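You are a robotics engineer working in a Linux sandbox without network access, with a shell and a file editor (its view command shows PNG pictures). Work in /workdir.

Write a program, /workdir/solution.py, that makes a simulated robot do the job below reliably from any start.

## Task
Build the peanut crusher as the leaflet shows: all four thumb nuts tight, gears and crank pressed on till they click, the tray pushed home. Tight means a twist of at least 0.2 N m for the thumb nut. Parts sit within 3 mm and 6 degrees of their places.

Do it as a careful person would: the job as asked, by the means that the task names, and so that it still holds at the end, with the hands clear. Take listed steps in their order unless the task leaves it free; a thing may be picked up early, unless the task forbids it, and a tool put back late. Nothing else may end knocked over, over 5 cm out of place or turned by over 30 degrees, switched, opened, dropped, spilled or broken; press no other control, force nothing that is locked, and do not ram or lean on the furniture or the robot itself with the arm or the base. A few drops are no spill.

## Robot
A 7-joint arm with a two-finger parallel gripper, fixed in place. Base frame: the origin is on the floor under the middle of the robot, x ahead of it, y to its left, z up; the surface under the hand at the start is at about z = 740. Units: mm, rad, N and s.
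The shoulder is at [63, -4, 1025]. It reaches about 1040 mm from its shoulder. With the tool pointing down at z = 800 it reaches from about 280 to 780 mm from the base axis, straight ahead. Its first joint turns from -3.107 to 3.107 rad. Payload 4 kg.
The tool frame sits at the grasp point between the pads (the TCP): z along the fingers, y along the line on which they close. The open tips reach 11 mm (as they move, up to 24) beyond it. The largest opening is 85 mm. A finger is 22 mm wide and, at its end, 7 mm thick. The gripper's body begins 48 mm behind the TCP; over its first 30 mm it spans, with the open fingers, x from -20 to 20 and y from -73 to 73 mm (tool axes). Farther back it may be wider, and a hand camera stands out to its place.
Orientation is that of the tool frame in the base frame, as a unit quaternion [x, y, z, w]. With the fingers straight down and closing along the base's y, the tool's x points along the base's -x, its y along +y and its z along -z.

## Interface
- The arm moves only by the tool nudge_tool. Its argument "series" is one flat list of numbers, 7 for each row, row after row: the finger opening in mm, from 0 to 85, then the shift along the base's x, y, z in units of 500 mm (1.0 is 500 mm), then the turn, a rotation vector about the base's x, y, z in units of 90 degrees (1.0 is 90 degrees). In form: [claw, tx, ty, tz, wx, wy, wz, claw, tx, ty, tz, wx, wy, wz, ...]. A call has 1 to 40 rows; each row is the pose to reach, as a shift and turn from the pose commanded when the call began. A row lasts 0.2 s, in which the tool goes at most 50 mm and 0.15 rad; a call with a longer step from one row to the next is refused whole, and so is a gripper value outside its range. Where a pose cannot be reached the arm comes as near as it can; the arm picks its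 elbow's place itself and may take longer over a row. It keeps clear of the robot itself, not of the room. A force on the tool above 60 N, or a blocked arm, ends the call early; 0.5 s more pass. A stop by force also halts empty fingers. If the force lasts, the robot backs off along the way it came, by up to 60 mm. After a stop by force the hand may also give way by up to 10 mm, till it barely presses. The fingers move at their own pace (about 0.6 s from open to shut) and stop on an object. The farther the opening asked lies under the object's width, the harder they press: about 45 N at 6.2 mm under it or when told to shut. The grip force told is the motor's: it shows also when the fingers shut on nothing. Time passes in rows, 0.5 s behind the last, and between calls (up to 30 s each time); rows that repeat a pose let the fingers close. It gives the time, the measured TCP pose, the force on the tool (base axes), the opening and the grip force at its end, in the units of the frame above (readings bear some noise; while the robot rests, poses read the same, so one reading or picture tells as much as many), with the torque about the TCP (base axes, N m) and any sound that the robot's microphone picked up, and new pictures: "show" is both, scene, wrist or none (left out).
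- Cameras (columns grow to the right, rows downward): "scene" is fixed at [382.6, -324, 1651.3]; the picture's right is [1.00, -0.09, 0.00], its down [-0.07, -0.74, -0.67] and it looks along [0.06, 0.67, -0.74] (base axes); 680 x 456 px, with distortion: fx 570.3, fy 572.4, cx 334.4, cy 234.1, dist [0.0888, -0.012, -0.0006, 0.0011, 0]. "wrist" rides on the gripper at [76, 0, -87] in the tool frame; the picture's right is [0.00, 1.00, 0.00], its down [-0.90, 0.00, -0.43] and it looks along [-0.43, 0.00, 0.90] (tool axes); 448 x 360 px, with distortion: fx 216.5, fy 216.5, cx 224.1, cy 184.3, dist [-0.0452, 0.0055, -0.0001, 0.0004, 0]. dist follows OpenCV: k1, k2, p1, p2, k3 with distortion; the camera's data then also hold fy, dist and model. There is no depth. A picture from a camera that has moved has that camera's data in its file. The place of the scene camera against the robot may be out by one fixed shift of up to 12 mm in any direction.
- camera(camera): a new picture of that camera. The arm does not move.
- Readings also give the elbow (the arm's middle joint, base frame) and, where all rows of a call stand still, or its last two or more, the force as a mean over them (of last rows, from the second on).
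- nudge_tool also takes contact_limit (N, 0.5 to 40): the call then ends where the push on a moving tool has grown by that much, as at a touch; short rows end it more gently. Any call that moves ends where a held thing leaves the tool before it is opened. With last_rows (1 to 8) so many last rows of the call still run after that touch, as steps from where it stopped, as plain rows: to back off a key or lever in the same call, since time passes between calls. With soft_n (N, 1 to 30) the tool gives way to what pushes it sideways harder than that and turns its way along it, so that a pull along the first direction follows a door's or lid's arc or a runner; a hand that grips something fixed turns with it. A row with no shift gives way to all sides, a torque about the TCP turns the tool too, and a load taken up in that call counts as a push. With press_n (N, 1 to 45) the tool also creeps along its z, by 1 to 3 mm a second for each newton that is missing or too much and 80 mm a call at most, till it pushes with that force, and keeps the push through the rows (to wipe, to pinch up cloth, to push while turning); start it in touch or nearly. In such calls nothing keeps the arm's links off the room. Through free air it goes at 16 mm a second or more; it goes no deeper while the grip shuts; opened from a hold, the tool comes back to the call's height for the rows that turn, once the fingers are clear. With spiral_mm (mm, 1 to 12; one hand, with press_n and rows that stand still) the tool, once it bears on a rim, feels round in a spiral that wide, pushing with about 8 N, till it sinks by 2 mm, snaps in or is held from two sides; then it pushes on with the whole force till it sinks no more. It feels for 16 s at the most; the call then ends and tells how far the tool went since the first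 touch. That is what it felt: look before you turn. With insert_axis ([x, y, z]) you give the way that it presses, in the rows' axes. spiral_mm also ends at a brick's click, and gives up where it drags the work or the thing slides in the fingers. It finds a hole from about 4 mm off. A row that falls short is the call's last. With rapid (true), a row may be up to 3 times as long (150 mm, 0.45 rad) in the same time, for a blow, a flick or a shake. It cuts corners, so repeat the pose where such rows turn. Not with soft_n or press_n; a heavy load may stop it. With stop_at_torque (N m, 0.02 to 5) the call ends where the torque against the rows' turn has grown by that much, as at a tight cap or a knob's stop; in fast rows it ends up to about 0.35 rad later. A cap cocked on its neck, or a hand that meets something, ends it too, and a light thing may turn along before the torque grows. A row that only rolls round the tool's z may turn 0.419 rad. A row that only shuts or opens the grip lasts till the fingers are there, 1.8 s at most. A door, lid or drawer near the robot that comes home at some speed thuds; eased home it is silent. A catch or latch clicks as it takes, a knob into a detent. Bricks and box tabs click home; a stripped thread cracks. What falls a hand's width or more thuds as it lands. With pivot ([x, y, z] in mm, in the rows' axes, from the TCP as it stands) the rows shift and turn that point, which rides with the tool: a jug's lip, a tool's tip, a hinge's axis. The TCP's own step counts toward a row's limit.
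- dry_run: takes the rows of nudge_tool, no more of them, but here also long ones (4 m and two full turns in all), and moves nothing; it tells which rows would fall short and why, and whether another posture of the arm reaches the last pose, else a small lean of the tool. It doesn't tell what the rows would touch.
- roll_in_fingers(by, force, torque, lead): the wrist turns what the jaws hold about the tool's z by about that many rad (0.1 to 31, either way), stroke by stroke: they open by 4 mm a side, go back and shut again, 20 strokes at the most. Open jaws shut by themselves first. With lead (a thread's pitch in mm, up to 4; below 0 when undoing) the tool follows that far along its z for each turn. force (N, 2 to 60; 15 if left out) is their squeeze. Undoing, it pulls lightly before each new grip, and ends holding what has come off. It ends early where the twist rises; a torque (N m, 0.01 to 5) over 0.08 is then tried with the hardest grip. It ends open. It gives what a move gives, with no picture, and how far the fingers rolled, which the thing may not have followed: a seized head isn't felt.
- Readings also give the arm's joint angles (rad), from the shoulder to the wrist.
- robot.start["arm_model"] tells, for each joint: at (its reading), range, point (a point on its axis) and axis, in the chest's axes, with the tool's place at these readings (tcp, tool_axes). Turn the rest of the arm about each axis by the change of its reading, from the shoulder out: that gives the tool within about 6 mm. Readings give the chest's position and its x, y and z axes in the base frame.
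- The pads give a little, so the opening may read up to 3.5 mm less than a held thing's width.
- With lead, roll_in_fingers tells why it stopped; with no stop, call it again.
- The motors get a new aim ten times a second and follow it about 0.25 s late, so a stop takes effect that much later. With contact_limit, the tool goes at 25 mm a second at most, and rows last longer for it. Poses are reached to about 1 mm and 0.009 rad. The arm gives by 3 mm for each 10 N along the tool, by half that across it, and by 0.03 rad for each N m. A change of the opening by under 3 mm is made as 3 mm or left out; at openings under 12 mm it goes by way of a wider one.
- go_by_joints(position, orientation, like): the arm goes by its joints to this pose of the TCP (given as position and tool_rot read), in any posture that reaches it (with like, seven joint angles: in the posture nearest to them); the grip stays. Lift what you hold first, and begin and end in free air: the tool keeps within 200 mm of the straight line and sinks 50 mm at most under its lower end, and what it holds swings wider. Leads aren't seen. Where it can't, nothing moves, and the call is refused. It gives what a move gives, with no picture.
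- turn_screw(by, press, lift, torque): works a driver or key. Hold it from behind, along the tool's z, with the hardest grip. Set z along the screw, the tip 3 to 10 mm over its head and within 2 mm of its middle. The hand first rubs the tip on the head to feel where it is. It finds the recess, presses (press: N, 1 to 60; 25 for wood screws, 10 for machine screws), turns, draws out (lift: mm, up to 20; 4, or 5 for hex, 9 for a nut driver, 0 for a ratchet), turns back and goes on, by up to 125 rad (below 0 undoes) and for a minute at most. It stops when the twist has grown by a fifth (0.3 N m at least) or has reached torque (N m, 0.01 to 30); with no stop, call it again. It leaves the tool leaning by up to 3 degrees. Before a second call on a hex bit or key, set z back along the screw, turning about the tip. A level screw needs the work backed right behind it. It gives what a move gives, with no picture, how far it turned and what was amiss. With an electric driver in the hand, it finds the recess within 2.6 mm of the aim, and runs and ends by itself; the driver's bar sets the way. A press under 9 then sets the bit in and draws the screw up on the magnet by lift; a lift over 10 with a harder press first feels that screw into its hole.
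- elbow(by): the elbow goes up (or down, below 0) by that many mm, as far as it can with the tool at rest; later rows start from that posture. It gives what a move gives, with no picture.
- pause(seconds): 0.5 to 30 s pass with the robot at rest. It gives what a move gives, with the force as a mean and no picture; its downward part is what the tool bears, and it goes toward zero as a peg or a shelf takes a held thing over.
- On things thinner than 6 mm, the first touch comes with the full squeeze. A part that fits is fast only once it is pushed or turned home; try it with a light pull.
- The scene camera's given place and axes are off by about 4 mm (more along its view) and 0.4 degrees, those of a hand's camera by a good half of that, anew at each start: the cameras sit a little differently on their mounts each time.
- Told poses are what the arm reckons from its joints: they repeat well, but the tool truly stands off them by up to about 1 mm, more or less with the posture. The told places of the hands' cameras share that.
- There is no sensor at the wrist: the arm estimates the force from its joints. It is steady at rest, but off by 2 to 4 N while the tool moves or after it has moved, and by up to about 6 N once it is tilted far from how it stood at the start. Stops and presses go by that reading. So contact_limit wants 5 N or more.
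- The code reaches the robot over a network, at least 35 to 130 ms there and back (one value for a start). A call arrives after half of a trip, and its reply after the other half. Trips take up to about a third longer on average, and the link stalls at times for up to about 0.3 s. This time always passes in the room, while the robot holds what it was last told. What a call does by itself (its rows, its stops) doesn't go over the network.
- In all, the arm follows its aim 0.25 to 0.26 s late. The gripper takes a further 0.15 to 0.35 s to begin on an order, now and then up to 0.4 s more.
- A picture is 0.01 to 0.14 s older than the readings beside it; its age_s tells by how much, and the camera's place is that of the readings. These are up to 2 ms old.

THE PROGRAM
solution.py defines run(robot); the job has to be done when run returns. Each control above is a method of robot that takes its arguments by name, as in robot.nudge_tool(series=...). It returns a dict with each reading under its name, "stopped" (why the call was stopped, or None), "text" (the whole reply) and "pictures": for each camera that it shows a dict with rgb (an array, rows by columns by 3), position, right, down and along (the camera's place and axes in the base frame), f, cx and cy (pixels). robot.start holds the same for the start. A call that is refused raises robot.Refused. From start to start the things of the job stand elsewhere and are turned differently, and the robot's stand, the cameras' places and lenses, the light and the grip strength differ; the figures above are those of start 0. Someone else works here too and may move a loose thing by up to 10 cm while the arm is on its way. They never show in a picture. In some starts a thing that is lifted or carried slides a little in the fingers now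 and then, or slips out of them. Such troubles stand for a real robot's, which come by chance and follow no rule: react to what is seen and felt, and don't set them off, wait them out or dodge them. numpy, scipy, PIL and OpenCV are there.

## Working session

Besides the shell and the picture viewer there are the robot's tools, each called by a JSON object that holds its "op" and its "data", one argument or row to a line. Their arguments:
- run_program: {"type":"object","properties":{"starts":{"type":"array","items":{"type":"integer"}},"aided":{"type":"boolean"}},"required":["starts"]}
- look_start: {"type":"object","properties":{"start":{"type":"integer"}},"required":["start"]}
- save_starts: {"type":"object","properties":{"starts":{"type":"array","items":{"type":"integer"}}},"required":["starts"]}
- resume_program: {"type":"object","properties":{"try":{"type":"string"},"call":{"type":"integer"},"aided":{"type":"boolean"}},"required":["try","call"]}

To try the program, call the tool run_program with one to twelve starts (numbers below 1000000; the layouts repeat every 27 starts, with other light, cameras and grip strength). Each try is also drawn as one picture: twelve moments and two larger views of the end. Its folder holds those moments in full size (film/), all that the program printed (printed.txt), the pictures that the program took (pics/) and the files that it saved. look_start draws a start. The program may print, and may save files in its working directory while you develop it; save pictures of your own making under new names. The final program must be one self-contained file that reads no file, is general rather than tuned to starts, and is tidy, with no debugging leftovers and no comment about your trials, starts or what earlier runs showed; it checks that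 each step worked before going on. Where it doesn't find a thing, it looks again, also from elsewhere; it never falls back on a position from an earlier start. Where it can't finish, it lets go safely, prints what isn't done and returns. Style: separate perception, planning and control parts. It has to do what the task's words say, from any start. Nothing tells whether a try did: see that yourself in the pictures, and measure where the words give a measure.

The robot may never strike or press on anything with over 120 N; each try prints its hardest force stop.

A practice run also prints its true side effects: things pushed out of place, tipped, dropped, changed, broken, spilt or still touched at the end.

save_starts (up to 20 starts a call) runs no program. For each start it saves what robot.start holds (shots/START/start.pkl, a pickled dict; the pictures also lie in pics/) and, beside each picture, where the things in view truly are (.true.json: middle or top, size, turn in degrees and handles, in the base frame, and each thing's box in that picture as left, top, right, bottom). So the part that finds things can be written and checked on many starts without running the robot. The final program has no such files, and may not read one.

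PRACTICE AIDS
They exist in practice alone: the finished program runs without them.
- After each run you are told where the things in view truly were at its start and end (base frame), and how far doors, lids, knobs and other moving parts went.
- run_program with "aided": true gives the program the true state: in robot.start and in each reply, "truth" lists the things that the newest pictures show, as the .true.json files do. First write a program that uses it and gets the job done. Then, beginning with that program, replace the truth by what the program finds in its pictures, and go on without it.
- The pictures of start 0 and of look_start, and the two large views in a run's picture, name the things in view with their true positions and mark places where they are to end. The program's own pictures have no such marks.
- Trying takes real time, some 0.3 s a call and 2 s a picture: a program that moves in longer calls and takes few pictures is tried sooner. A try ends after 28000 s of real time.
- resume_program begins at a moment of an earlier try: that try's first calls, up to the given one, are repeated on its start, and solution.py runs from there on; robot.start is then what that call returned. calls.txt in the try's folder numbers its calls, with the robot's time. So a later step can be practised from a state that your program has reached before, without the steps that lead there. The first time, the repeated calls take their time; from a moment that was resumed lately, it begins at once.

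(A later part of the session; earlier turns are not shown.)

```bash
cd /workdir; cat src/e_plan.py
```

```text
# ======================================================================================
# Planning
# ======================================================================================

SHOULDER = np.array([60.0, 0.0, 1025.0])
UPPER_ARM, FOREARM, HAND = 421.0, 314.0, 309.5
JOINT_RANGE = np.array([3.05, 2.2, 3.05, 2.53, 3.05, 2.04, 2.85])
SWIVELS = np.arange(-4, 5) * 15 * DEG
HOVER = 70.0     # how far back from its work the tool stops to look
DOWN = -30 * Z   # the last stretch when something is set down


def hinge(axis, angles):
    return Rotation.from_rotvec(np.multiply.outer(angles, axis)).as_matrix()


def tool_pose(joints):
    upper = hinge(Z, joints[0]) @ hinge(Y, joints[1])
    fore = upper @ hinge(Z, -joints[2]) @ hinge(Y, joints[3])
    tool = fore @ hinge(Z, -joints[4]) @ hinge(Y, joints[5]) @ hinge(Z, np.pi - joints[6])
    return rigid(tool, SHOULDER + UPPER_ARM * upper[:, 2] + FOREARM * fore[:, 2] + HAND * tool[:, 2])


def wrist_reach(tool):
    return tool[:3, 3] - HAND * tool[:3, 2] - SHOULDER


def postures(tool):
    """Joint angles that give the pose, for each swivel of the elbow and both ways of the wrist."""
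    reach = wrist_reach(tool)
    length, ahead = norm(reach), unit(reach)
    along = (UPPER_ARM ** 2 - FOREARM ** 2 + length ** 2) / (2 * length)
    up = unit(Z - ahead * ahead[2])
    elbows = along * ahead + np.sqrt(max(UPPER_ARM ** 2 - along ** 2, 0)) * (
        np.outer(np.cos(SWIVELS), up) + np.outer(np.sin(SWIVELS), np.cross(ahead, up)))
    forward = np.sign(elbows[:, :2] @ reach[:2])
    q1, q2 = heading((elbows * forward[:, None]).T), forward * np.arccos(np.clip(elbows[:, 2] / UPPER_ARM, -1, 1))
    upper = hinge(Z, q1) @ hinge(Y, q2)
    fore = np.einsum('nji,nj->in', upper, unit(reach - elbows))
    q3, q4 = -heading(fore), np.arccos(np.clip(fore[2], -1, 1))
    wrist = (upper @ hinge(Z, -q3) @ hinge(Y, q4)).transpose(0, 2, 1) @ tool[:3, :3] * (-1, -1, 1)
    q5, q6, q7 = -heading(wrist[:, :, 2].T), np.arccos(np.clip(wrist[:, 2, 2], -1, 1)), heading(wrist[:, 2].T) + np.pi
    joints = np.column_stack([q1, q2, q3, q4, q5, q6, q7])
    return wrap(np.vstack([joints, joints * (1, 1, 1, 1, 1, -1, 1) + (0, 0, 0, 0, np.pi, 0, np.pi)]))


def nearest_posture(tool, like):
    joints = postures(tool)
    beyond = np.maximum(abs(joints) - JOINT_RANGE - (0, 0, 0, 0, 0, 0, 0.2), 0).sum(axis=1)
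    return joints[(norm(joints - like, axis=1) + 30 * beyond).argmin()]


def easiest_posture(tools, like, slack):
    """The postures, all of one sort, in which the arm best reaches these poses, and their cost."""
    reaches = [norm(wrist_reach(tool)) for tool in tools]
    if min(reaches) < 290 or max(reaches) > 735 - 60 * slack:
        return None, np.inf
    joints = np.array([postures(tool) for tool in tools])
    room = (JOINT_RANGE - abs(joints)).min(axis=(0, 2))
    cost = np.tile(SWIVELS, 2) ** 2 + 2 * np.maximum(0.5 - room, 0) + 0.1 * norm(joints[0] - like, axis=1)
    cost += 0.5 * (joints[0, :, 5] < 0) + max(max(reaches) - 700, 0) / 100
    cost[(room < slack) | (np.ptp(joints, axis=0).max(axis=1) > 1.2)] = np.inf
    return joints[:, cost.argmin()], cost.min()


def within_reach(tool):
    reach = wrist_reach(tool)
    return shift(unit(reach) * min(730 - norm(reach), 0)) @ tool


def touched(tool, opening, things, margin):
    """The things that the hand, or the wrist behind it, would come too near to."""
    hits, local = set(), inv(tool)
    for shape, extra in ((hand_shape(round(opening)), 0), (WRIST, 5)):
        middle = apply(tool, shape.centre)
        for thing in things:
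            room = extra + (12 if thing.shape is LEAFLET else margin)
            if norm(thing.centre - middle) < shape.radius + thing.shape.radius + room:
                points = apply(local @ thing.pose, thing.shape.skin[0])
                points = points[shape.boxes(points, room)]
                if len(points) and shape.distance(points).min() < room:
                    hits.add(thing)
    return hits


@dataclass
class Stance:
    """A pose of the tool at its work. It comes or goes with a load from start, and empty from hover."""
    tool: np.ndarray
    hold: Hold
    start: np.ndarray
    hover: np.ndarray
    start_joints: np.ndarray
    hover_joints: np.ndarray
    cost: float
    opening: float = 0
    blockers: set = None


@dataclass
class Move:
    thing: Thing
    pick: Stance
    place: Stance

    @property
    def blockers(self):
        return self.pick.blockers | self.place.blockers

    @property
    def cost(self):
        return self.pick.cost + self.place.cost


class Planner:
    """Finds poses for the hand among the things on the bench."""

    def __init__(self, things, fence, joints, slack=0.08):
        self.things, self.fence, self.joints, self.slack = things, fence, joints, slack

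    def stance(self, options, way_in, shape=None, margin=2.5):
        """The best of the options (a part's pose, a hold, a cost); it may have loose things in its way."""
        stances = []
        for pose, hold, cost in options:
            tool = pose @ hold.tool
            start, hover = shift(-way_in) @ tool, tool @ shift(-HOVER * Z)
            if tool[2, 2] < 0.1 and self.in_room(tool, hold.width) and self.in_room(hover, hold.width):
                joints, effort = easiest_posture([tool, start, hover], self.joints, self.slack)
                if effort < np.inf:
                    stances.append(Stance(tool, hold, start, hover, joints[1], joints[2], cost + effort))
        best = None
        for stance in sorted(stances, key=lambda stance: stance.cost):
            if best and best.cost <= stance.cost:
                break
            if self.clears(stance, shape, margin) and not (best and best.cost <= stance.cost):
                best = stance
        return best

    def in_room(self, tool, opening):
        hand, wrist = apply(tool, hand_shape(round(opening)).corners), apply(tool, WRIST.corners)
        return (hand[:, 2].min() > TABLE + 1 and wrist[:, 2].min() > TABLE + 12
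                and (self.fence is None or within(self.fence, np.vstack([hand, wrist])).all()))

    def clears(self, stance, shape, margin):
        """Chooses the stance's opening and notes its blockers; false if something fixed is in the way."""
        width = stance.hold.width
        part = [Thing(shape, stance.tool @ inv(stance.hold.tool))] if shape else []
        shut = set().union(*(touched(blend(stance.tool, stance.start, share), width, self.things, margin)
                             for share in (0, 0.5, 1)))
        choices = []
        for extra in (18, 12, 7) if shape else (0,):
            hits = set(shut)
            for back in (0, 15, 40, HOVER):
                if all(thing.loose for thing in hits):
                    tool = stance.tool @ shift(-back * Z)
                    hits |= touched(tool, width + extra, self.things, margin) | touched(tool, width + extra, part, 0.3)
            if all(thing.loose for thing in hits):
                choices.append((-10 * len(hits) - 0.3 * len(choices) - 0.03 * (18 - extra), (width + extra, hits)))
            if not hits:
                break
        if choices:
            worth, (stance.opening, stance.blockers) = best_first(choices)[0]
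            stance.cost -= worth
        return bool(choices)

    def without(self, thing):
        return Planner([other for other in self.things if other is not thing], self.fence, self.joints, self.slack)

    def pick(self, thing, holds, twins):
        options = [(thing.pose @ twin, hold, 0) for twin, hold in product(twins, holds)]
        return self.without(thing).stance(steep_first(options), DOWN, thing.shape)

    def place(self, kind, frame, seat, holds):
        options = [(frame @ seat @ roll @ twin, hold, 0)
                   for roll, twin, hold in product(kind.rolls or [SAME], kind.twins, holds)]
        return self.stance(steep_first(options), frame[:3, :3] @ kind.way_in, kind.shape, 0.7)

    def fitting(self, thing, frame, seat):
        """The best move that takes a part from where it lies to its seat, if there is one."""
        moves = []
        for rank, hold in enumerate(thing.kind.holds):
            pick = self.pick(thing, [hold], thing.kind.twins)
            place = pick and self.without(thing).place(thing.kind, frame, seat, [hold])
            if place:
                moves.append((-pick.cost - place.cost - 0.2 * (rank // 2), Move(thing, pick, place)))
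        return best_first(moves)[0][1] if moves else None

    def push(self, thing, frame):
        """The stance in which the fingertips, on both sides of the shaft, touch a part's outer face."""
        gap = 9 if thing.kind is CRANK else 15
        face = (thing.seat[0, 3] + (16 if thing.kind is CRANK else 6), *thing.seat[1:3, 3])
        hold = Hold(facing(-X, Y, (tip_reach(gap) + 3) * X), gap)
        return self.stance([(frame @ shift(face) @ spin, hold, 0) for spin in spins(X, 24)],
                           -14 * frame[:3, 0], margin=0.7)

    def viewpoint(self, point, distance, mount, side):
        """A stance in which the camera looks at the point, as nearly as it can from the given heading."""
        outward = unit((point - SHOULDER) * (1, 1, 0))
        hold = Hold(inv(mount @ shift(distance * Z)), 85)
        options = []
        for lean, spin in product((0, 15, 30, 45), spins(Z, 12)):
            camera = turn(np.cross(outward, Z) * lean * DEG) @ spin @ turn(X * np.pi) @ rigid(mount[:3, :3])
            options.append((shift(point) @ camera, hold, lean / 20 + 2 * abs(wrap(heading(spin[:, 0]) - side))))
        return self.stance(options, DOWN, margin=20)


def steep_first(options):
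    """Adds a cost for the tool's lean."""
    return [(pose, hold, cost + 2 * np.arccos(np.clip(-(pose @ hold.tool)[2, 2], -1, 1))) for pose, hold, cost in options]


class Ground:
    """The heights of things over a grid of cells."""
    CELL = 5.0

    def __init__(self, centre, points):
        self.corner, self.heights = centre[:2] - 900, np.full((360, 360), TABLE)
        np.maximum.at(self.heights, self.cells(points), points[:, 2])

    def cells(self, points):
        cells = np.clip(((points[..., :2] - self.corner) / self.CELL).astype(int), 0, 359)
        return cells[..., 0], cells[..., 1]


def route(bench, start, joints, goal, goal_joints, opening, load, margin):
    """Poses and postures from start to goal, raised just enough to clear all things by the margin."""
    first = nearest_posture(start, joints)
    steps = np.linspace(first, goal_joints, int(abs(goal_joints - first).max() / 0.025) + 2)
    poses = [start] + [tool_pose(step) for step in steps[1:-1]] + [goal]
    ground = Ground(bench.centre, np.vstack([bench.centre] + [thing.skin for thing in bench.things]))
    heights = maximum_filter(ground.heights, 2 * int(np.ceil(min(margin, 25) / ground.CELL)) + 1)
    body = np.vstack([hand_shape(round(opening)).skin[0], WRIST.skin[0]] + [thing.skin for thing in load])
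    needs = []
    for pose in poses:
        points = apply(pose, body)
        needs.append(max((heights[ground.cells(points)] - points[:, 2]).max() + margin, 0))
    apart = abs(np.subtract.outer(range(len(poses)), range(len(poses))))
    needs = (np.array(needs) - 14 * np.maximum(apart - 1, 0)).max(axis=1)
    lifts = np.minimum(np.maximum.accumulate(needs), np.maximum.accumulate(needs[::-1])[::-1])
    return [within_reach(shift(lift * Z) @ pose) for lift, pose in zip(lifts, poses)], steps, lifts


def is_gentle(joints, goal_joints):
    """Whether the arm gets from one posture to about the other by just leading the tool."""
    bends = joints[5], goal_joints[5]
    return abs(goal_joints - joints)[[2, 4]].max() < 1.0 and min(bends) > 0.3


def hops(steps, lifts):
    """The few stops of a route between which the joints can turn evenly."""
    stops = [0]
    while stops[-1] < len(steps) - 1:
        at = stops[-1]
        stops.append(max(to for to in range(at + 1, len(steps))
                         if (np.linspace(lifts[at], lifts[to], to - at + 1) > lifts[at:to + 1] - 8).all()
                         and abs(steps[to] - steps[at])[:6].max() < 1.1))
    return stops


def loose_holds(thing):
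    """Holds for moving a thing about, with their costs; a hand that leans reaches farther."""
    down = -thing.pose[2, :3]
    lowest = (thing.shape.corners @ down).max()
    for pinch in thing.kind.pinches:
        if abs(pinch.axis @ down) < 0.3:
            approach = unit(down - pinch.axis * (pinch.axis @ down))
            depth = min(pinch.depth, lowest - np.dot(pinch.centre, down) - 2)
            off_centre = abs((pinch.centre - thing.shape.centre) @ np.cross(pinch.axis, down))
            for hold in pinch.holds(approach, depth, range(-50, 51, 10)):
                yield hold, off_centre / 40 + 4 * abs(pinch.axis @ down) + (10 - pinch.depth) / 4


def free_places(bench, thing, turned, keep_out):
    """Poses in which the thing, turned so and about z, lies clear of all others, the best first."""
    taken = np.vstack([other.skin for other in bench.others(thing)] + [keep_out])
    ground = Ground(bench.centre, taken + 5 * Z)
    room = distance_transform_edt(ground.heights == TABLE) * ground.CELL
    spots = bench.centre + grid(600, 20)
    radii = norm((spots - SHOULDER)[:, :2], axis=1)
    spots, places = spots[(radii > 340) & (radii < 640)], []
    for spin in spins(Z, 12):
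        pose = resting(thing.shape, spin @ turned, (0, 0))
        skin = apply(pose, thing.shape.skin[0])
        feet = spots[:, None] + skin[::1 + len(skin) // 80] * (1, 1, 0)
        gaps = np.where(within(bench.top, feet).all(axis=1), room[ground.cells(feet)].min(axis=1), 0)
        costs = norm((spots - thing.centre)[:, :2], axis=1) / 150 + np.maximum(45 - gaps, 0) / 12
        costs += norm(turn_between(turned, pose)) / 3
        places += [(-costs[k], shift(spots[k] * (1, 1, 0)) @ pose) for k in np.flatnonzero(gaps > 14)]
    return best_first(places)


def plan_shift(bench, planner, thing, keep_out):
    """A move to a free place within easy reach; a thing that lies the wrong way up is turned over."""
    kind, planner = thing.kind, planner.without(thing)
    up, right = thing.pose[2, :3], kind.ups[0]
    holds = list(loose_holds(thing))
    upright = any(np.dot(twin[:3, :3] @ good, up) > 0.9 for twin in kind.twins for good in kind.ups[:kind.good_ups])
    for _ in range(40):
        pick = planner.stance(steep_first([(thing.pose, hold, cost) for hold, cost in holds]), DOWN, thing.shape)
        if not pick:
            return None
        holds = [pair for pair in holds if pair[0] is not pick.hold]
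        turned = rigid(thing.pose[:3, :3])
        if not upright:
            axis = unit(pick.tool[:3, 1] * (1, 1, 0))
            tips = [turn(axis * angle) @ turned for angle in np.arange(-110, 111, 10) * DEG]
            tips = [tip for tip in tips if (tip @ pick.hold.tool)[2, 2] < -0.6 and
                    max(abs(tip[2, :3] @ other) for other in np.eye(3)) > 0.995]
            if not tips:
                continue
            tip = max(tips, key=lambda tip: tip[2, :3] @ right)
            if tip[2, :3] @ right < up @ right + 0.3:
                continue
            turned = align(tip[:3, :3] @ np.round(tip[2, :3]), Z) @ tip
        places = free_places(bench, thing, turned, keep_out)
        for chosen in (places[:30], places[30:2000:40]):
            options = [(pose, pick.hold, -worth) for worth, pose in chosen]
            while options:
                place = planner.stance(options, DOWN, thing.shape)
                if not place or place.blockers:
                    break
                pose = place.tool @ inv(pick.hold.tool)
                again = not upright or planner.pick(Thing(thing.shape, pose, kind), kind.holds, kind.twins)
                if again is True or again and not again.blockers:
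                    return Move(thing, pick, place)
                options = [option for option in options if not near(option[0], pose, 30, 0.6)]
    return None


def workable(planner, frame):
    """Whether every step can be done with the frame in this pose."""
    crusher = [Thing(FRAME.shape, frame, FRAME)] + [Thing(kind.shape, frame @ seat, kind, seat)
                                                   for kind in STEPS for seat in kind.seats]
    for kind in (BLUE, WHITE, SILVER, TRAY, CRANK, NUT, HOPPER, BLOCK, BLACK, BAR):
        for k, thing in enumerate(crusher):
            if thing.kind is kind:
                before = Planner(planner.things + crusher[:k], planner.fence, planner.joints, planner.slack)
                if not before.place(kind, frame, thing.seat, kind.holds):
                    return False
                if kind in PRESSED and not before.push(thing, frame):
                    return False
    return True


def frame_path(start, goal):
    return [blend(start, goal, share) for share in np.linspace(0, 1, 9)]


def patch(x, y):
    return np.array([(a, b, 0) for a in np.arange(*x, 8.0) for b in np.arange(*y, 8.0)])


def swept(start, goal):
    """Points on the ground that the frame covers on its way."""
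    return np.vstack([apply(pose, patch((-88, 89), (-80, 81))) for pose in frame_path(start, goal)])


def lanes(frame):
    """Points on the ground that the hand passes low over, on its way to the gears."""
    return apply(frame, patch((85, 460), (-72, 73)))


def round_about(thing):
    """Points on the ground that the hand needs to take a thing."""
    return thing.centre + grid(thing.shape.radius + 30, 8)


def first_of(things):
    """The thing nearest to the robot."""
    return min(things, key=lambda thing: norm(thing.centre - SHOULDER))


def plan_arrangement(bench, joints, slack):
    """The drag that brings the frame to where all steps can be done; its place is None if it stands so."""
    frame, others = bench.frame, bench.others(bench.frame)
    fixed = [thing for thing in others if not thing.loose]
    if workable(Planner(fixed, bench.fence, joints, slack), level(frame.pose)):
        return Move(frame, None, None)
    planner = Planner(fixed, bench.fence, joints, slack=0.18)
    feet = [thing.skin[::1 + len(thing.skin) // 250] for thing in others]
    feet = [points[points[:, 2] < TABLE + 135] for points in feet]
    firsts, feet = np.cumsum([0] + [len(points) for points in feet[:-1]]), np.vstack(feet)

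    def gaps(pose):
        local = abs(apply(inv(pose), feet)[:, :2]) - (85, 75)
        return np.minimum.reduceat(local.max(axis=1), firsts)

    @lru_cache(None)
    def reachable(radius, yaw):
        return workable(Planner([], None, joints, planner.slack),
                        shift((SHOULDER[0] + radius, 0, TABLE)) @ turn(Z * yaw * DEG))

    stays = np.array([not thing.loose or thing.kind in ROLLERS for thing in others])
    needed = np.minimum(gaps(frame.pose) - 1, 9)
    options = []
    for radius, swing, yaw in product(range(380, 661, 20), range(-30, 31, 3), range(0, 360, 10)):
        about = turn(Z * (heading(frame.centre - SHOULDER) + swing * DEG), SHOULDER)
        pose = about @ shift((SHOULDER[0] + radius, 0, TABLE)) @ turn(Z * yaw * DEG)
        way, angle = norm(pose[:3, 3] - frame.pose[:3, 3]), np.arccos(np.clip(pose[:3, 0] @ frame.pose[:3, 0], -1, 1))
        if way < 240 and within(bench.top, apply(pose, 0.85 * FRAME.shape.corners[:4])).all():
            hit = np.min([gaps(step) for step in frame_path(frame.pose, pose)[1:]], axis=0) < needed
            if not (hit & stays).any():
                cramped = np.maximum(30 - gaps(pose), 0)[~hit].sum()
                options.append((-way - 100 * angle - 200 * hit.sum() - 3 * cramped, (radius, yaw, pose, hit)))
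    grips = [hold for pinch in FRAME.pinches for hold in pinch.holds(-Z, 14)]
    for _, (radius, yaw, pose, hit) in best_first(options):
        if reachable(radius, yaw) and workable(planner, pose):
            drags, twist = [], turn_between(frame.pose, pose)[2]
            for hold in grips:
                pick, place = (planner.stance([(end, hold, 0)], DOWN, frame.shape) for end in (frame.pose, pose))
                if pick and place and abs(place.hover_joints[6] - pick.hover_joints[6] - twist) < 1.5:
                    pick.blockers = {thing for thing, is_hit in zip(others, hit) if is_hit}
                    drags.append((-pick.cost - place.cost, Move(frame, pick, place)))
            if drags:
                return best_first(drags)[0][1]
    return None


def survey_pose(azimuth, reach, mount):
    """The tool's pose in which the camera overlooks the table in one direction from the robot."""
    camera = facing((0.21, 0, -1), -Y, (reach, 0, 1150))
    return shift(SHOULDER * (1, 1, 0)) @ turn(Z * azimuth) @ camera @ inv(mount)
```

```bash
cd /workdir; cat src/f_arm.py src/g_build.py
```

```text
# ======================================================================================
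# Control
# ======================================================================================

SQUEEZE = 7.0        # how far under a part's width the fingers are sent
NUT_TORQUE = 0.3
THREAD_PITCH = 1.1
THREAD_TURN = 38.0   # how far a nut turns from the stud's end to the bar
TRIES = 6


class Setback(Exception):
    """Something went wrong that another try may mend."""


class Impasse(Exception):
    """The job can't go on."""


class Arm:
    """The robot's controls, in terms of poses of the tool."""

    def __init__(self, robot):
        self.robot, self.lens, self.opening, self.clicks = robot, Lens(), 85.0, 0
        self.note(robot.start)
        self.mount = inv(self.tool) @ camera_pose(robot.start['pictures']['wrist'])

    def note(self, reply, aim=None):
        """Takes the readings; self.aim is the pose that the robot counts the next rows from."""
        self.tool = rigid(Rotation.from_quat(reply['tool_rot']).as_matrix(), reply['position'])
        self.joints, self.width = np.array(reply['joint angles']), reply['gripper_width']
        self.stopped = reply.get('stopped') or ''
        self.clicks += any(sound in str(reply.get('heard')) for sound in ('snap', 'click'))
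        arrived = aim is not None and not self.stopped and near(self.tool, aim, 1.5, 0.02)
        self.aim = blend(aim, self.tool, 0.2) if arrived else self.tool

    def look(self):
        return View(self.robot.camera(camera='wrist')['pictures']['wrist'], self.tool, self.width, self.lens)

    def rows(self, poses, **options):
        series = [float(value) for pose in poses for value in
                  (self.opening, *(pose - self.aim)[:3, 3] / 500, *turn_between(self.aim, pose) / (np.pi / 2))]
        self.note(self.robot.nudge_tool(series=series, **options), poses[-1])

    def move(self, *corners, step=30.0, **options):
        """Moves through the poses at an even pace, until it is there or is stopped."""
        corners = [self.aim, *corners]
        lengths = [max(norm((b - a)[:3, 3]) / step, norm(turn_between(a, b)) / 0.12, 1e-6)
                   for a, b in zip(corners, corners[1:])]
        marks = np.cumsum([0] + lengths)
        places = np.interp(np.linspace(0, marks[-1], int(marks[-1]) + 2)[1:], marks, range(len(marks)))
        poses = [blend(corners[int(at)], corners[int(np.ceil(at))], at % 1) for at in places]
        for part in np.array_split(poses, 1 + len(poses) // 24):
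            self.rows([*part, part[-1]], **options)
            if self.stopped or not near(self.tool, part[-1], 15, 0.1):
                break

    def haul(self, pose):
        """Moves against a load, which keeps the tool off its aim."""
        self.move(pose, step=12)
        if not self.stopped and near(self.tool, pose, 15, 0.1):
            self.aim = pose

    def swing(self, pose, joints):
        """Goes to the pose by the joints; tells whether the robot would."""
        try:
            self.note(self.robot.go_by_joints(position=pose[:3, 3].tolist(), like=joints.tolist(),
                                              orientation=Rotation.from_matrix(pose[:3, :3]).as_quat().tolist()), pose)
        except self.robot.Refused:
            return False
        return True

    def grip(self, opening):
        self.opening = float(np.clip(opening, 0, 85))
        self.rows([self.aim] * 4)

    def feel_in(self, way, force):
        """Feels for a hole in a spiral and pushes in."""
        self.rows([self.aim] * 3, press_n=force, spiral_mm=4, insert_axis=unit(way).tolist())

    def screw(self, angle):
        """Turns a nut by up to an angle; tells how far, and whether it came tight."""
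        reply = self.robot.roll_in_fingers(by=angle, lead=float(np.sign(angle)) * THREAD_PITCH, torque=NUT_TORQUE)
        self.note(reply)
        self.opening = self.width
        return abs(reply['fingers rolled']), 'torque' in self.stopped


class Builder:
    """Carries out the leaflet's steps, and keeps the bench up to date with what it sees and does."""

    def __init__(self, robot):
        self.arm = Arm(robot)
        scene = camera_pose(robot.start['pictures']['scene'])
        self.bench = Bench(scene[:3, 3] + scene[:3, 2] * (TABLE - scene[2, 3]) / scene[2, 2])
        self.held = None       # the part in the hand, in the tool's axes
        self.source = None     # the stance in which it was picked up
        self.last_seen = {}    # for each kind, where a part of it went missing
        self.done = []

    @property
    def planner(self):
        return Planner(self.bench.things, self.bench.fence, self.arm.joints)

    # ---- Moving about

    def check_load(self):
        if self.held and (self.arm.width < 0.5 * self.source.hold.width or 'left the tool' in self.arm.stopped):
            self.last_seen[self.held.kind], self.held = self.arm.tool[:3, 3], None
            raise Setback('a part slipped out of the fingers')

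    def go(self, *poses, **options):
        self.arm.move(*poses, **options)
        self.check_load()
        if not near(self.arm.tool, poses[-1], 8, 0.06):
            raise Setback('the arm did not get through')

    def travel(self, goal, joints, opening=None):
        """Goes to a pose and posture over everything in between."""
        arm, load = self.arm, [self.held] if self.held else []
        if opening and not load and abs(opening - arm.opening) > 2:
            arm.grip(opening)
        if near(arm.tool, goal, 25, 0.3) and abs(joints - arm.joints).max() < 0.6:
            return self.go(goal)
        by_rows = load and is_gentle(arm.joints, joints)
        poses, steps, lifts = route(self.bench, arm.tool, arm.joints, goal, joints, arm.opening, load,
                                    18 if by_rows else 40)
        if lifts[0] > 3:
            self.go(poses[0])
        if by_rows:
            self.go(*poses[1:])
        else:
            stops = hops(steps, lifts)
            for at, to in zip(stops, stops[1:]):
                if not arm.swing(poses[to], steps[to]):
                    self.go(*poses[at + 1:to + 1])
                self.check_load()
                if arm.stopped:
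                    raise Setback('the arm was stopped on its way')
        if not near(arm.tool, goal, 3, 0.02):
            self.go(goal)

    def back_off(self, distance=HOVER):
        self.arm.move(within_reach(self.arm.tool @ shift(-distance * Z)), step=20)

    # ---- Looking

    def look_from(self, pose):
        joints = easiest_posture([pose], self.arm.joints, 0.05)[0]
        self.travel(pose, nearest_posture(pose, self.arm.joints) if joints is None else joints[0], 85)
        return self.arm.look()

    def look_at(self, point, distance, sides):
        """Views of a point, each with the camera's heading turned by one of the sides."""
        views = []
        for side in sides:
            stance = self.planner.viewpoint(point, distance, self.arm.mount, heading(point - SHOULDER) + side)
            if stance:
                self.travel(stance.tool, stance.start_joints, 85)
                views.append(self.arm.look())
        return views

    def look_round(self, offsets=(32, 14, -4, -22, -40, -56), reach=450):
        azimuths = heading(self.bench.centre - SHOULDER) + np.array(offsets) * DEG
        if heading(self.arm.tool[:3, 3] - SHOULDER) < azimuths.mean():
            azimuths = azimuths[::-1]
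        return [self.look_from(survey_pose(azimuth, reach, self.arm.mount)) for azimuth in azimuths]

    def look_again(self):
        """Further views of the whole table, from other places each time."""
        for reach, offsets in ((560, (23, 5, -13, -31, -48)), (360, (36, 18, 0, -18, -36, -54)),
                               (520, (30, 15, 0, -15, -30, -45, -58))):
            yield self.look_round(offsets, reach)

    def survey(self):
        """Finds the frame, calibrates the camera on it, and finds all parts."""
        bench, views, more = self.bench, self.look_round(), self.look_again()

        def look_more(what):
            found = next(more, None)
            if not found:
                raise Impasse(f"can't find {what}")
            views.extend(found)

        learn_grey(views, bench.centre)
        bench.things = []
        while not (frames := find_parts(views, bench, FRAME, 1)):
            look_more('the frame')
        bench.frame, bench.things = frames[0], frames
        bench.things = frames + find_leaflet(views, bench)
        over = shift((*bench.frame.centre[:2], TABLE + 180)) @ turn(Z * heading(bench.frame.centre - SHOULDER))
        if not learn_mount([self.look_from(over @ turn(Z * side) @ turn(X * np.pi))
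                            for side in (2.3, 0.8, -0.8, -2.3)], bench.frame):
            self.arm.lens.mount = SAME
            raise Setback('the views of the frame do not agree')
        bench.things = [bench.frame]
        while not take_stock(views, bench):
            look_more('all parts')
        bench.mark_out()

    def search(self, kind):
        """Looks for a part that has gone missing: first near where it was, then everywhere."""
        bench, spot = self.bench, np.array([*self.last_seen[kind][:2], TABLE])
        self.arm.move(within_reach(shift(max(TABLE + 170 - self.arm.tool[2, 3], 0) * Z) @ self.arm.tool))
        rounds = chain(map(lambda sides: self.look_at(spot, 330, sides), ((1.5, -1.5), (0, 2.7))),
                       self.look_again())
        views = []
        for more in rounds:
            views += more
            for part in find_parts(views, bench, kind, 2, spot):
                close = self.look_at(part.centre, 130 + 1.5 * kind.shape.radius, (1.2, -1.2))
                quality, part.pose = locate(close, kind.shape, part.centre, 16, bench.things, kind.ups,
                                            bench.floor(kind, part.centre))
                if quality > SURE:
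                    bench.things.append(part)
                    del self.last_seen[kind]
                    return
        raise Impasse(f"can't find a {kind.name}")

    def lose(self, thing, why):
        self.bench.things.remove(thing)
        self.last_seen[thing.kind] = thing.centre
        raise Setback(f'the {thing.kind.name} {why}')

    def follow_frame(self, view):
        """Brings the frame's pose up to date from a view."""
        screens = [Thing(self.held.shape, view.hand.pose @ self.held.pose)] if self.held else []
        pose = track_frame(view, self.bench, screens)
        if pose is None:
            self.last_seen[FRAME] = self.bench.frame.centre
            raise Setback('the frame is not where it was')
        self.bench.place_frame(pose)

    def search_frame(self):
        bench, views = self.bench, []
        self.back_off()
        for more in chain([self.look_at(bench.frame.centre, 330, (1.5, -1.5))], self.look_again()):
            views += more
            quality, pose = locate(views, bench.crusher, bench.frame.centre, 120, [])
            if quality > LIKELY:
                bench.place_frame(pose)
                del self.last_seen[FRAME]
                return
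        raise Impasse("can't find the frame")

    # ---- Handling parts

    def approach(self, thing, plan):
        """Hovers over a thing, sees where it lies, and returns the move as planned from there."""
        move = plan()
        for _ in range(4):
            if not move or move.blockers:
                raise Setback(f'the {thing.kind.name} is out of reach')
            self.travel(move.pick.hover, move.pick.hover_joints, move.pick.opening)
            pose = sight(self.arm.look(), thing, self.bench.others(thing), 25)
            if pose is None:
                self.lose(thing, 'is not where it was')
            thing.pose, before = pose, thing.centre
            move = plan()
            if move and not move.blockers and norm(thing.centre - before) < 12 \
                    and near(self.arm.tool, move.pick.hover, 20, 0.3):
                return move
        raise Setback(f"can't settle on a way to take the {thing.kind.name}")

    def close_on(self, thing, stance):
        """Brings the open fingers round a thing and shuts them; tells whether they have it."""
        arm, width = self.arm, stance.hold.width
        if abs(stance.opening - arm.opening) > 2:
            arm.grip(stance.opening)
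        arm.move(stance.hover, stance.tool @ shift(-30 * Z))
        arm.move(stance.tool, step=8, contact_limit=10)
        if near(arm.tool, stance.tool, 2.5, 0.03):
            arm.grip(width - SQUEEZE)
            if -2.5 < arm.width - width < 2:
                return True
            arm.grip(stance.opening)
        self.back_off()
        return False

    def take(self, thing, plan):
        """Picks a part up; returns the move that it was picked up for."""
        arm, move = self.arm, self.approach(thing, plan)
        if not self.close_on(thing, move.pick):
            self.lose(thing, 'was missed')
        grip = inv(move.pick.hold.tool)
        aside = (inv(arm.tool) @ move.pick.tool)[:3, 3] * (1, 0, 1)
        self.held, self.source = Thing(thing.shape, shift(aside) @ grip, thing.kind), move.pick
        self.bench.things.remove(thing)
        self.go(move.pick.start, step=15)
        return move

    def follow_grip(self, view):
        self.held.pose = track_grip(view, self.held.shape, self.held.pose)

    def release(self, stance, seat=None):
        """Lets go of the part and draws the hand back."""
        part = Thing(self.held.shape, self.arm.tool @ self.held.pose, self.held.kind)
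        if seat is not None:
            part.seat = nearest_seat(part, self.bench.frame.pose, seat)
        self.held = None
        self.arm.grip(stance.opening)
        self.bench.things.append(part)
        self.back_off()
        return part

    def put_down(self, stance):
        """Lays the part on the table where the stance would put it."""
        pose = stance.tool @ inv(stance.hold.tool)
        self.travel(stance.start, stance.start_joints)
        self.follow_grip(self.arm.look())
        goal = pose @ inv(self.held.pose)
        self.arm.move(shift(-DOWN) @ goal, shift(-4 * Z) @ goal, step=5, contact_limit=6)
        self.check_load()
        part = self.release(stance)
        part.pose = resting(part.shape, pose, part.centre, apply(pose, part.shape.corners)[:, 2].min())

    def set_aside(self, thing, keep_out=np.zeros((0, 3))):
        """Moves a part to a free place where it is easy to take, after what is in its way."""
        bench = self.bench

        def plan():
            return plan_shift(bench, self.planner, thing, np.vstack([keep_out, lanes(bench.frame.pose)]))

        move = plan()
        if not move:
            raise Impasse(f"can't get hold of a {thing.kind.name}")
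        if move.blockers:
            return self.set_aside(first_of(move.blockers), np.vstack([keep_out, round_about(thing)]))
        self.put_down(self.take(thing, plan).place)

    # ---- The leaflet's steps

    def arrange(self):
        """Slides the frame to where the hand can get at all its sides."""
        arm, bench, slack = self.arm, self.bench, 0.14
        for _ in range(12):
            move = plan_arrangement(bench, arm.joints, slack)
            if not move:
                raise Impasse('there is no room to work on the frame')
            if not move.pick:
                return
            goal = move.place.tool @ inv(move.place.hold.tool)
            if move.blockers:
                self.set_aside(first_of(move.blockers), np.vstack([swept(bench.frame.pose, goal), lanes(goal)]))
                continue
            self.drag(move, goal)
            slack = 0.1
        raise Setback('the frame is not in place')

    def drag(self, move, goal):
        """Slides the frame by a wall. The wall twists the pads apart, so the hand leads by what their width tells."""
        arm, frame, hold = self.arm, self.bench.frame, move.pick.hold
        self.travel(move.pick.hover, move.pick.hover_joints, move.pick.opening)
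        self.follow_frame(arm.look())
        tool = level(frame.pose) @ hold.tool
        if not self.close_on(frame, replace(move.pick, tool=tool, hover=tool @ shift(-HOVER * Z))):
            self.last_seen[FRAME] = frame.centre
            raise Setback('the frame was missed')
        lag = 0
        for pose in frame_path(level(frame.pose), goal)[1:] + [goal] * 2:
            tool = shift(9 * Z) @ pose @ hold.tool
            arm.haul(turn(Z * lag, tool[:3, 3]) @ tool)
            lag = np.sign(turn_between(arm.tool, arm.aim)[2]) * np.clip((arm.width - hold.width) / 25, 0, 0.45)
        arm.haul(shift(-8 * Z) @ arm.aim)
        arm.grip(move.place.opening + 6)
        self.bench.place_frame(level(turn(-Z * lag, arm.tool[:3, 3]) @ arm.tool @ inv(hold.tool)))
        self.back_off()
        self.follow_frame(arm.look())

    def fit(self, kind, seat):
        """Brings a part to its seat, unless one is there, and checks it."""
        if not self.bench.at_seat(kind, seat):
            self.insert(self.fetch(kind, seat), seat)
        self.confirm(self.bench.at_seat(kind, seat))

    def fetch(self, kind, seat):
        """Picks up a part for a seat, after clearing the way; returns the stance at the seat."""
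        bench = self.bench

        def plan(thing):
            return self.planner.fitting(thing, level(bench.frame.pose), seat)

        for _ in range(8):
            loose = [thing for thing in bench.of_kind(kind) if thing.loose]
            move = min(filter(None, map(plan, loose)), key=lambda move: move.cost, default=None)
            if move and not move.blockers:
                return self.take(move.thing, lambda: plan(move.thing)).place
            if move:
                self.set_aside(first_of(move.blockers), round_about(move.thing))
            elif self.planner.place(kind, level(bench.frame.pose), seat, kind.holds):
                self.set_aside(first_of(loose))
            else:
                self.arrange()
        raise Setback(f"can't get at a {kind.name}")

    def aim(self, stance, spot):
        """Looks at frame and part; returns the tool's pose that puts the part at a spot in the frame."""
        view = self.arm.look()
        self.follow_grip(view)
        self.follow_frame(view)
        planned = inv(stance.hold.tool)
        if not near(self.held.pose, planned, 6, 0.14):
            raise Setback(f'the {self.held.kind.name} has slid in the fingers')
        return self.bench.frame.pose @ spot @ inv(self.held.pose)

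    def insert(self, stance, seat):
        arm, frame, kind = self.arm, self.bench.frame, self.held.kind
        spot = inv(level(frame.pose)) @ stance.tool @ inv(stance.hold.tool)
        self.travel(stance.start, stance.start_joints)
        goal = self.aim(stance, spot)
        way = unit(frame.pose[:3, :3] @ kind.way_in)

        def short():
            self.check_load()
            return (goal - arm.tool)[:3, 3] @ way

        arm.move(shift(-(kind.depth + 4) * way) @ goal, step=15)
        arm.move(shift(3 * way) @ goal, step=4, contact_limit=6 if kind is NUT else 8)
        if kind is NUT and short() < kind.depth + 4:
            return self.tighten(stance, seat)
        leeway = min(0.4 * kind.depth, 4.5)
        if short() > leeway:
            arm.feel_in(way, 11)
        if short() > leeway:
            self.go(shift(-(kind.depth + 12 - short()) * way) @ arm.tool, step=10)
            raise Setback(f'the {kind.name} does not go in')
        self.release(stance, seat)

    def confirm(self, part):
        """Checks that a part shows at its seat, from where the hand is or else from above."""
        for side in (None, 1.2, -1.2):
            for view in [self.arm.look()] if side is None else self.look_at(part.centre, 200, [side]):
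                if view.shows(part.centre[None])[0]:
                    self.follow_frame(view)
                    if is_seated(view, part, self.bench.others(part)):
                        return
        self.lose(part, 'is not at its seat')

    def tighten(self, stance, seat):
        """Turns the nut down its stud; one that binds too early is backed off and started again."""
        turned = 0
        for _ in range(10):
            angle, tight = self.arm.screw(31)
            turned += angle
            if tight and turned < 0.75 * THREAD_TURN:
                self.arm.screw(-min(turned + 0.1, 6.0))
                turned, tight = max(turned - 6, 0), False
            if tight or turned > 2 * THREAD_TURN or angle == 0:
                break
        nut = self.release(stance, seat)
        if not tight:
            self.lose(nut, 'did not take on its stud')

    def press(self, part):
        """Pushes a gear or the crank on with the fingertips, more briskly each time, till it clicks."""
        arm, frame = self.arm, self.bench.frame
        for stroke in (14, 20, 27, 35, 45):
            stance = self.planner.push(part, level(frame.pose))
            if not stance:
                raise Impasse(f"can't press the {part.kind.name} on")
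            spot = inv(level(frame.pose)) @ stance.tool
            self.travel(stance.hover, stance.hover_joints, stance.opening)
            self.follow_frame(arm.look())
            inward, clicks = -frame.pose[:3, 0], arm.clicks
            arm.move(shift(-8 * inward) @ frame.pose @ spot)
            arm.move(shift(10 * inward) @ frame.pose @ spot, step=4, contact_limit=6)
            touch = arm.tool
            back = shift(-14 * inward) @ touch
            arm.move(back)
            arm.rows([shift(stroke * inward) @ touch, back, back], rapid=stroke > 30)
            self.back_off(HOVER - 14)
            self.follow_frame(arm.look())
            if arm.clicks > clicks:
                return
        raise Setback(f'the {part.kind.name} does not click')

    def persist(self, step, *arguments):
        """Tries a step till it works, each time after putting things in order."""
        for _ in range(TRIES):
            try:
                if self.held and FRAME not in self.last_seen:
                    self.put_down(self.source)
                for kind in list(self.last_seen):
                    self.search_frame() if kind is FRAME else self.search(kind)
                if self.held:
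                    self.put_down(self.source)
                return step(*arguments)
            except Setback as setback:
                print(f'Trying again: {setback}.')
        raise Impasse('a step failed again and again')

    def build(self):
        self.persist(self.survey)
        self.persist(self.arrange)
        for kind in STEPS:
            for seat in kind.seats:
                self.persist(self.fit, kind, seat)
                if kind in PRESSED:
                    self.persist(self.press, self.bench.of_kind(kind)[0])
            self.done.append(kind)

    def retire(self):
        """Puts down what the hand holds and takes it clear of the work."""
        try:
            if self.held:
                self.put_down(self.source)
        except Setback:
            self.arm.grip(self.arm.width + 15)
        self.arm.move(within_reach(shift(max(TABLE + 280 - self.arm.tool[2, 3], 0) * Z) @ self.arm.tool))


def run(robot):
    builder = Builder(robot)
    try:
        builder.build()
        print('The peanut crusher is built.')
    except (Impasse, robot.Refused) as reason:
        left = ', '.join(kind.name for kind in STEPS if kind not in builder.done)
        print(f'Stopped: {reason}. Not fitted: {left}.')
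    builder.retire()
```

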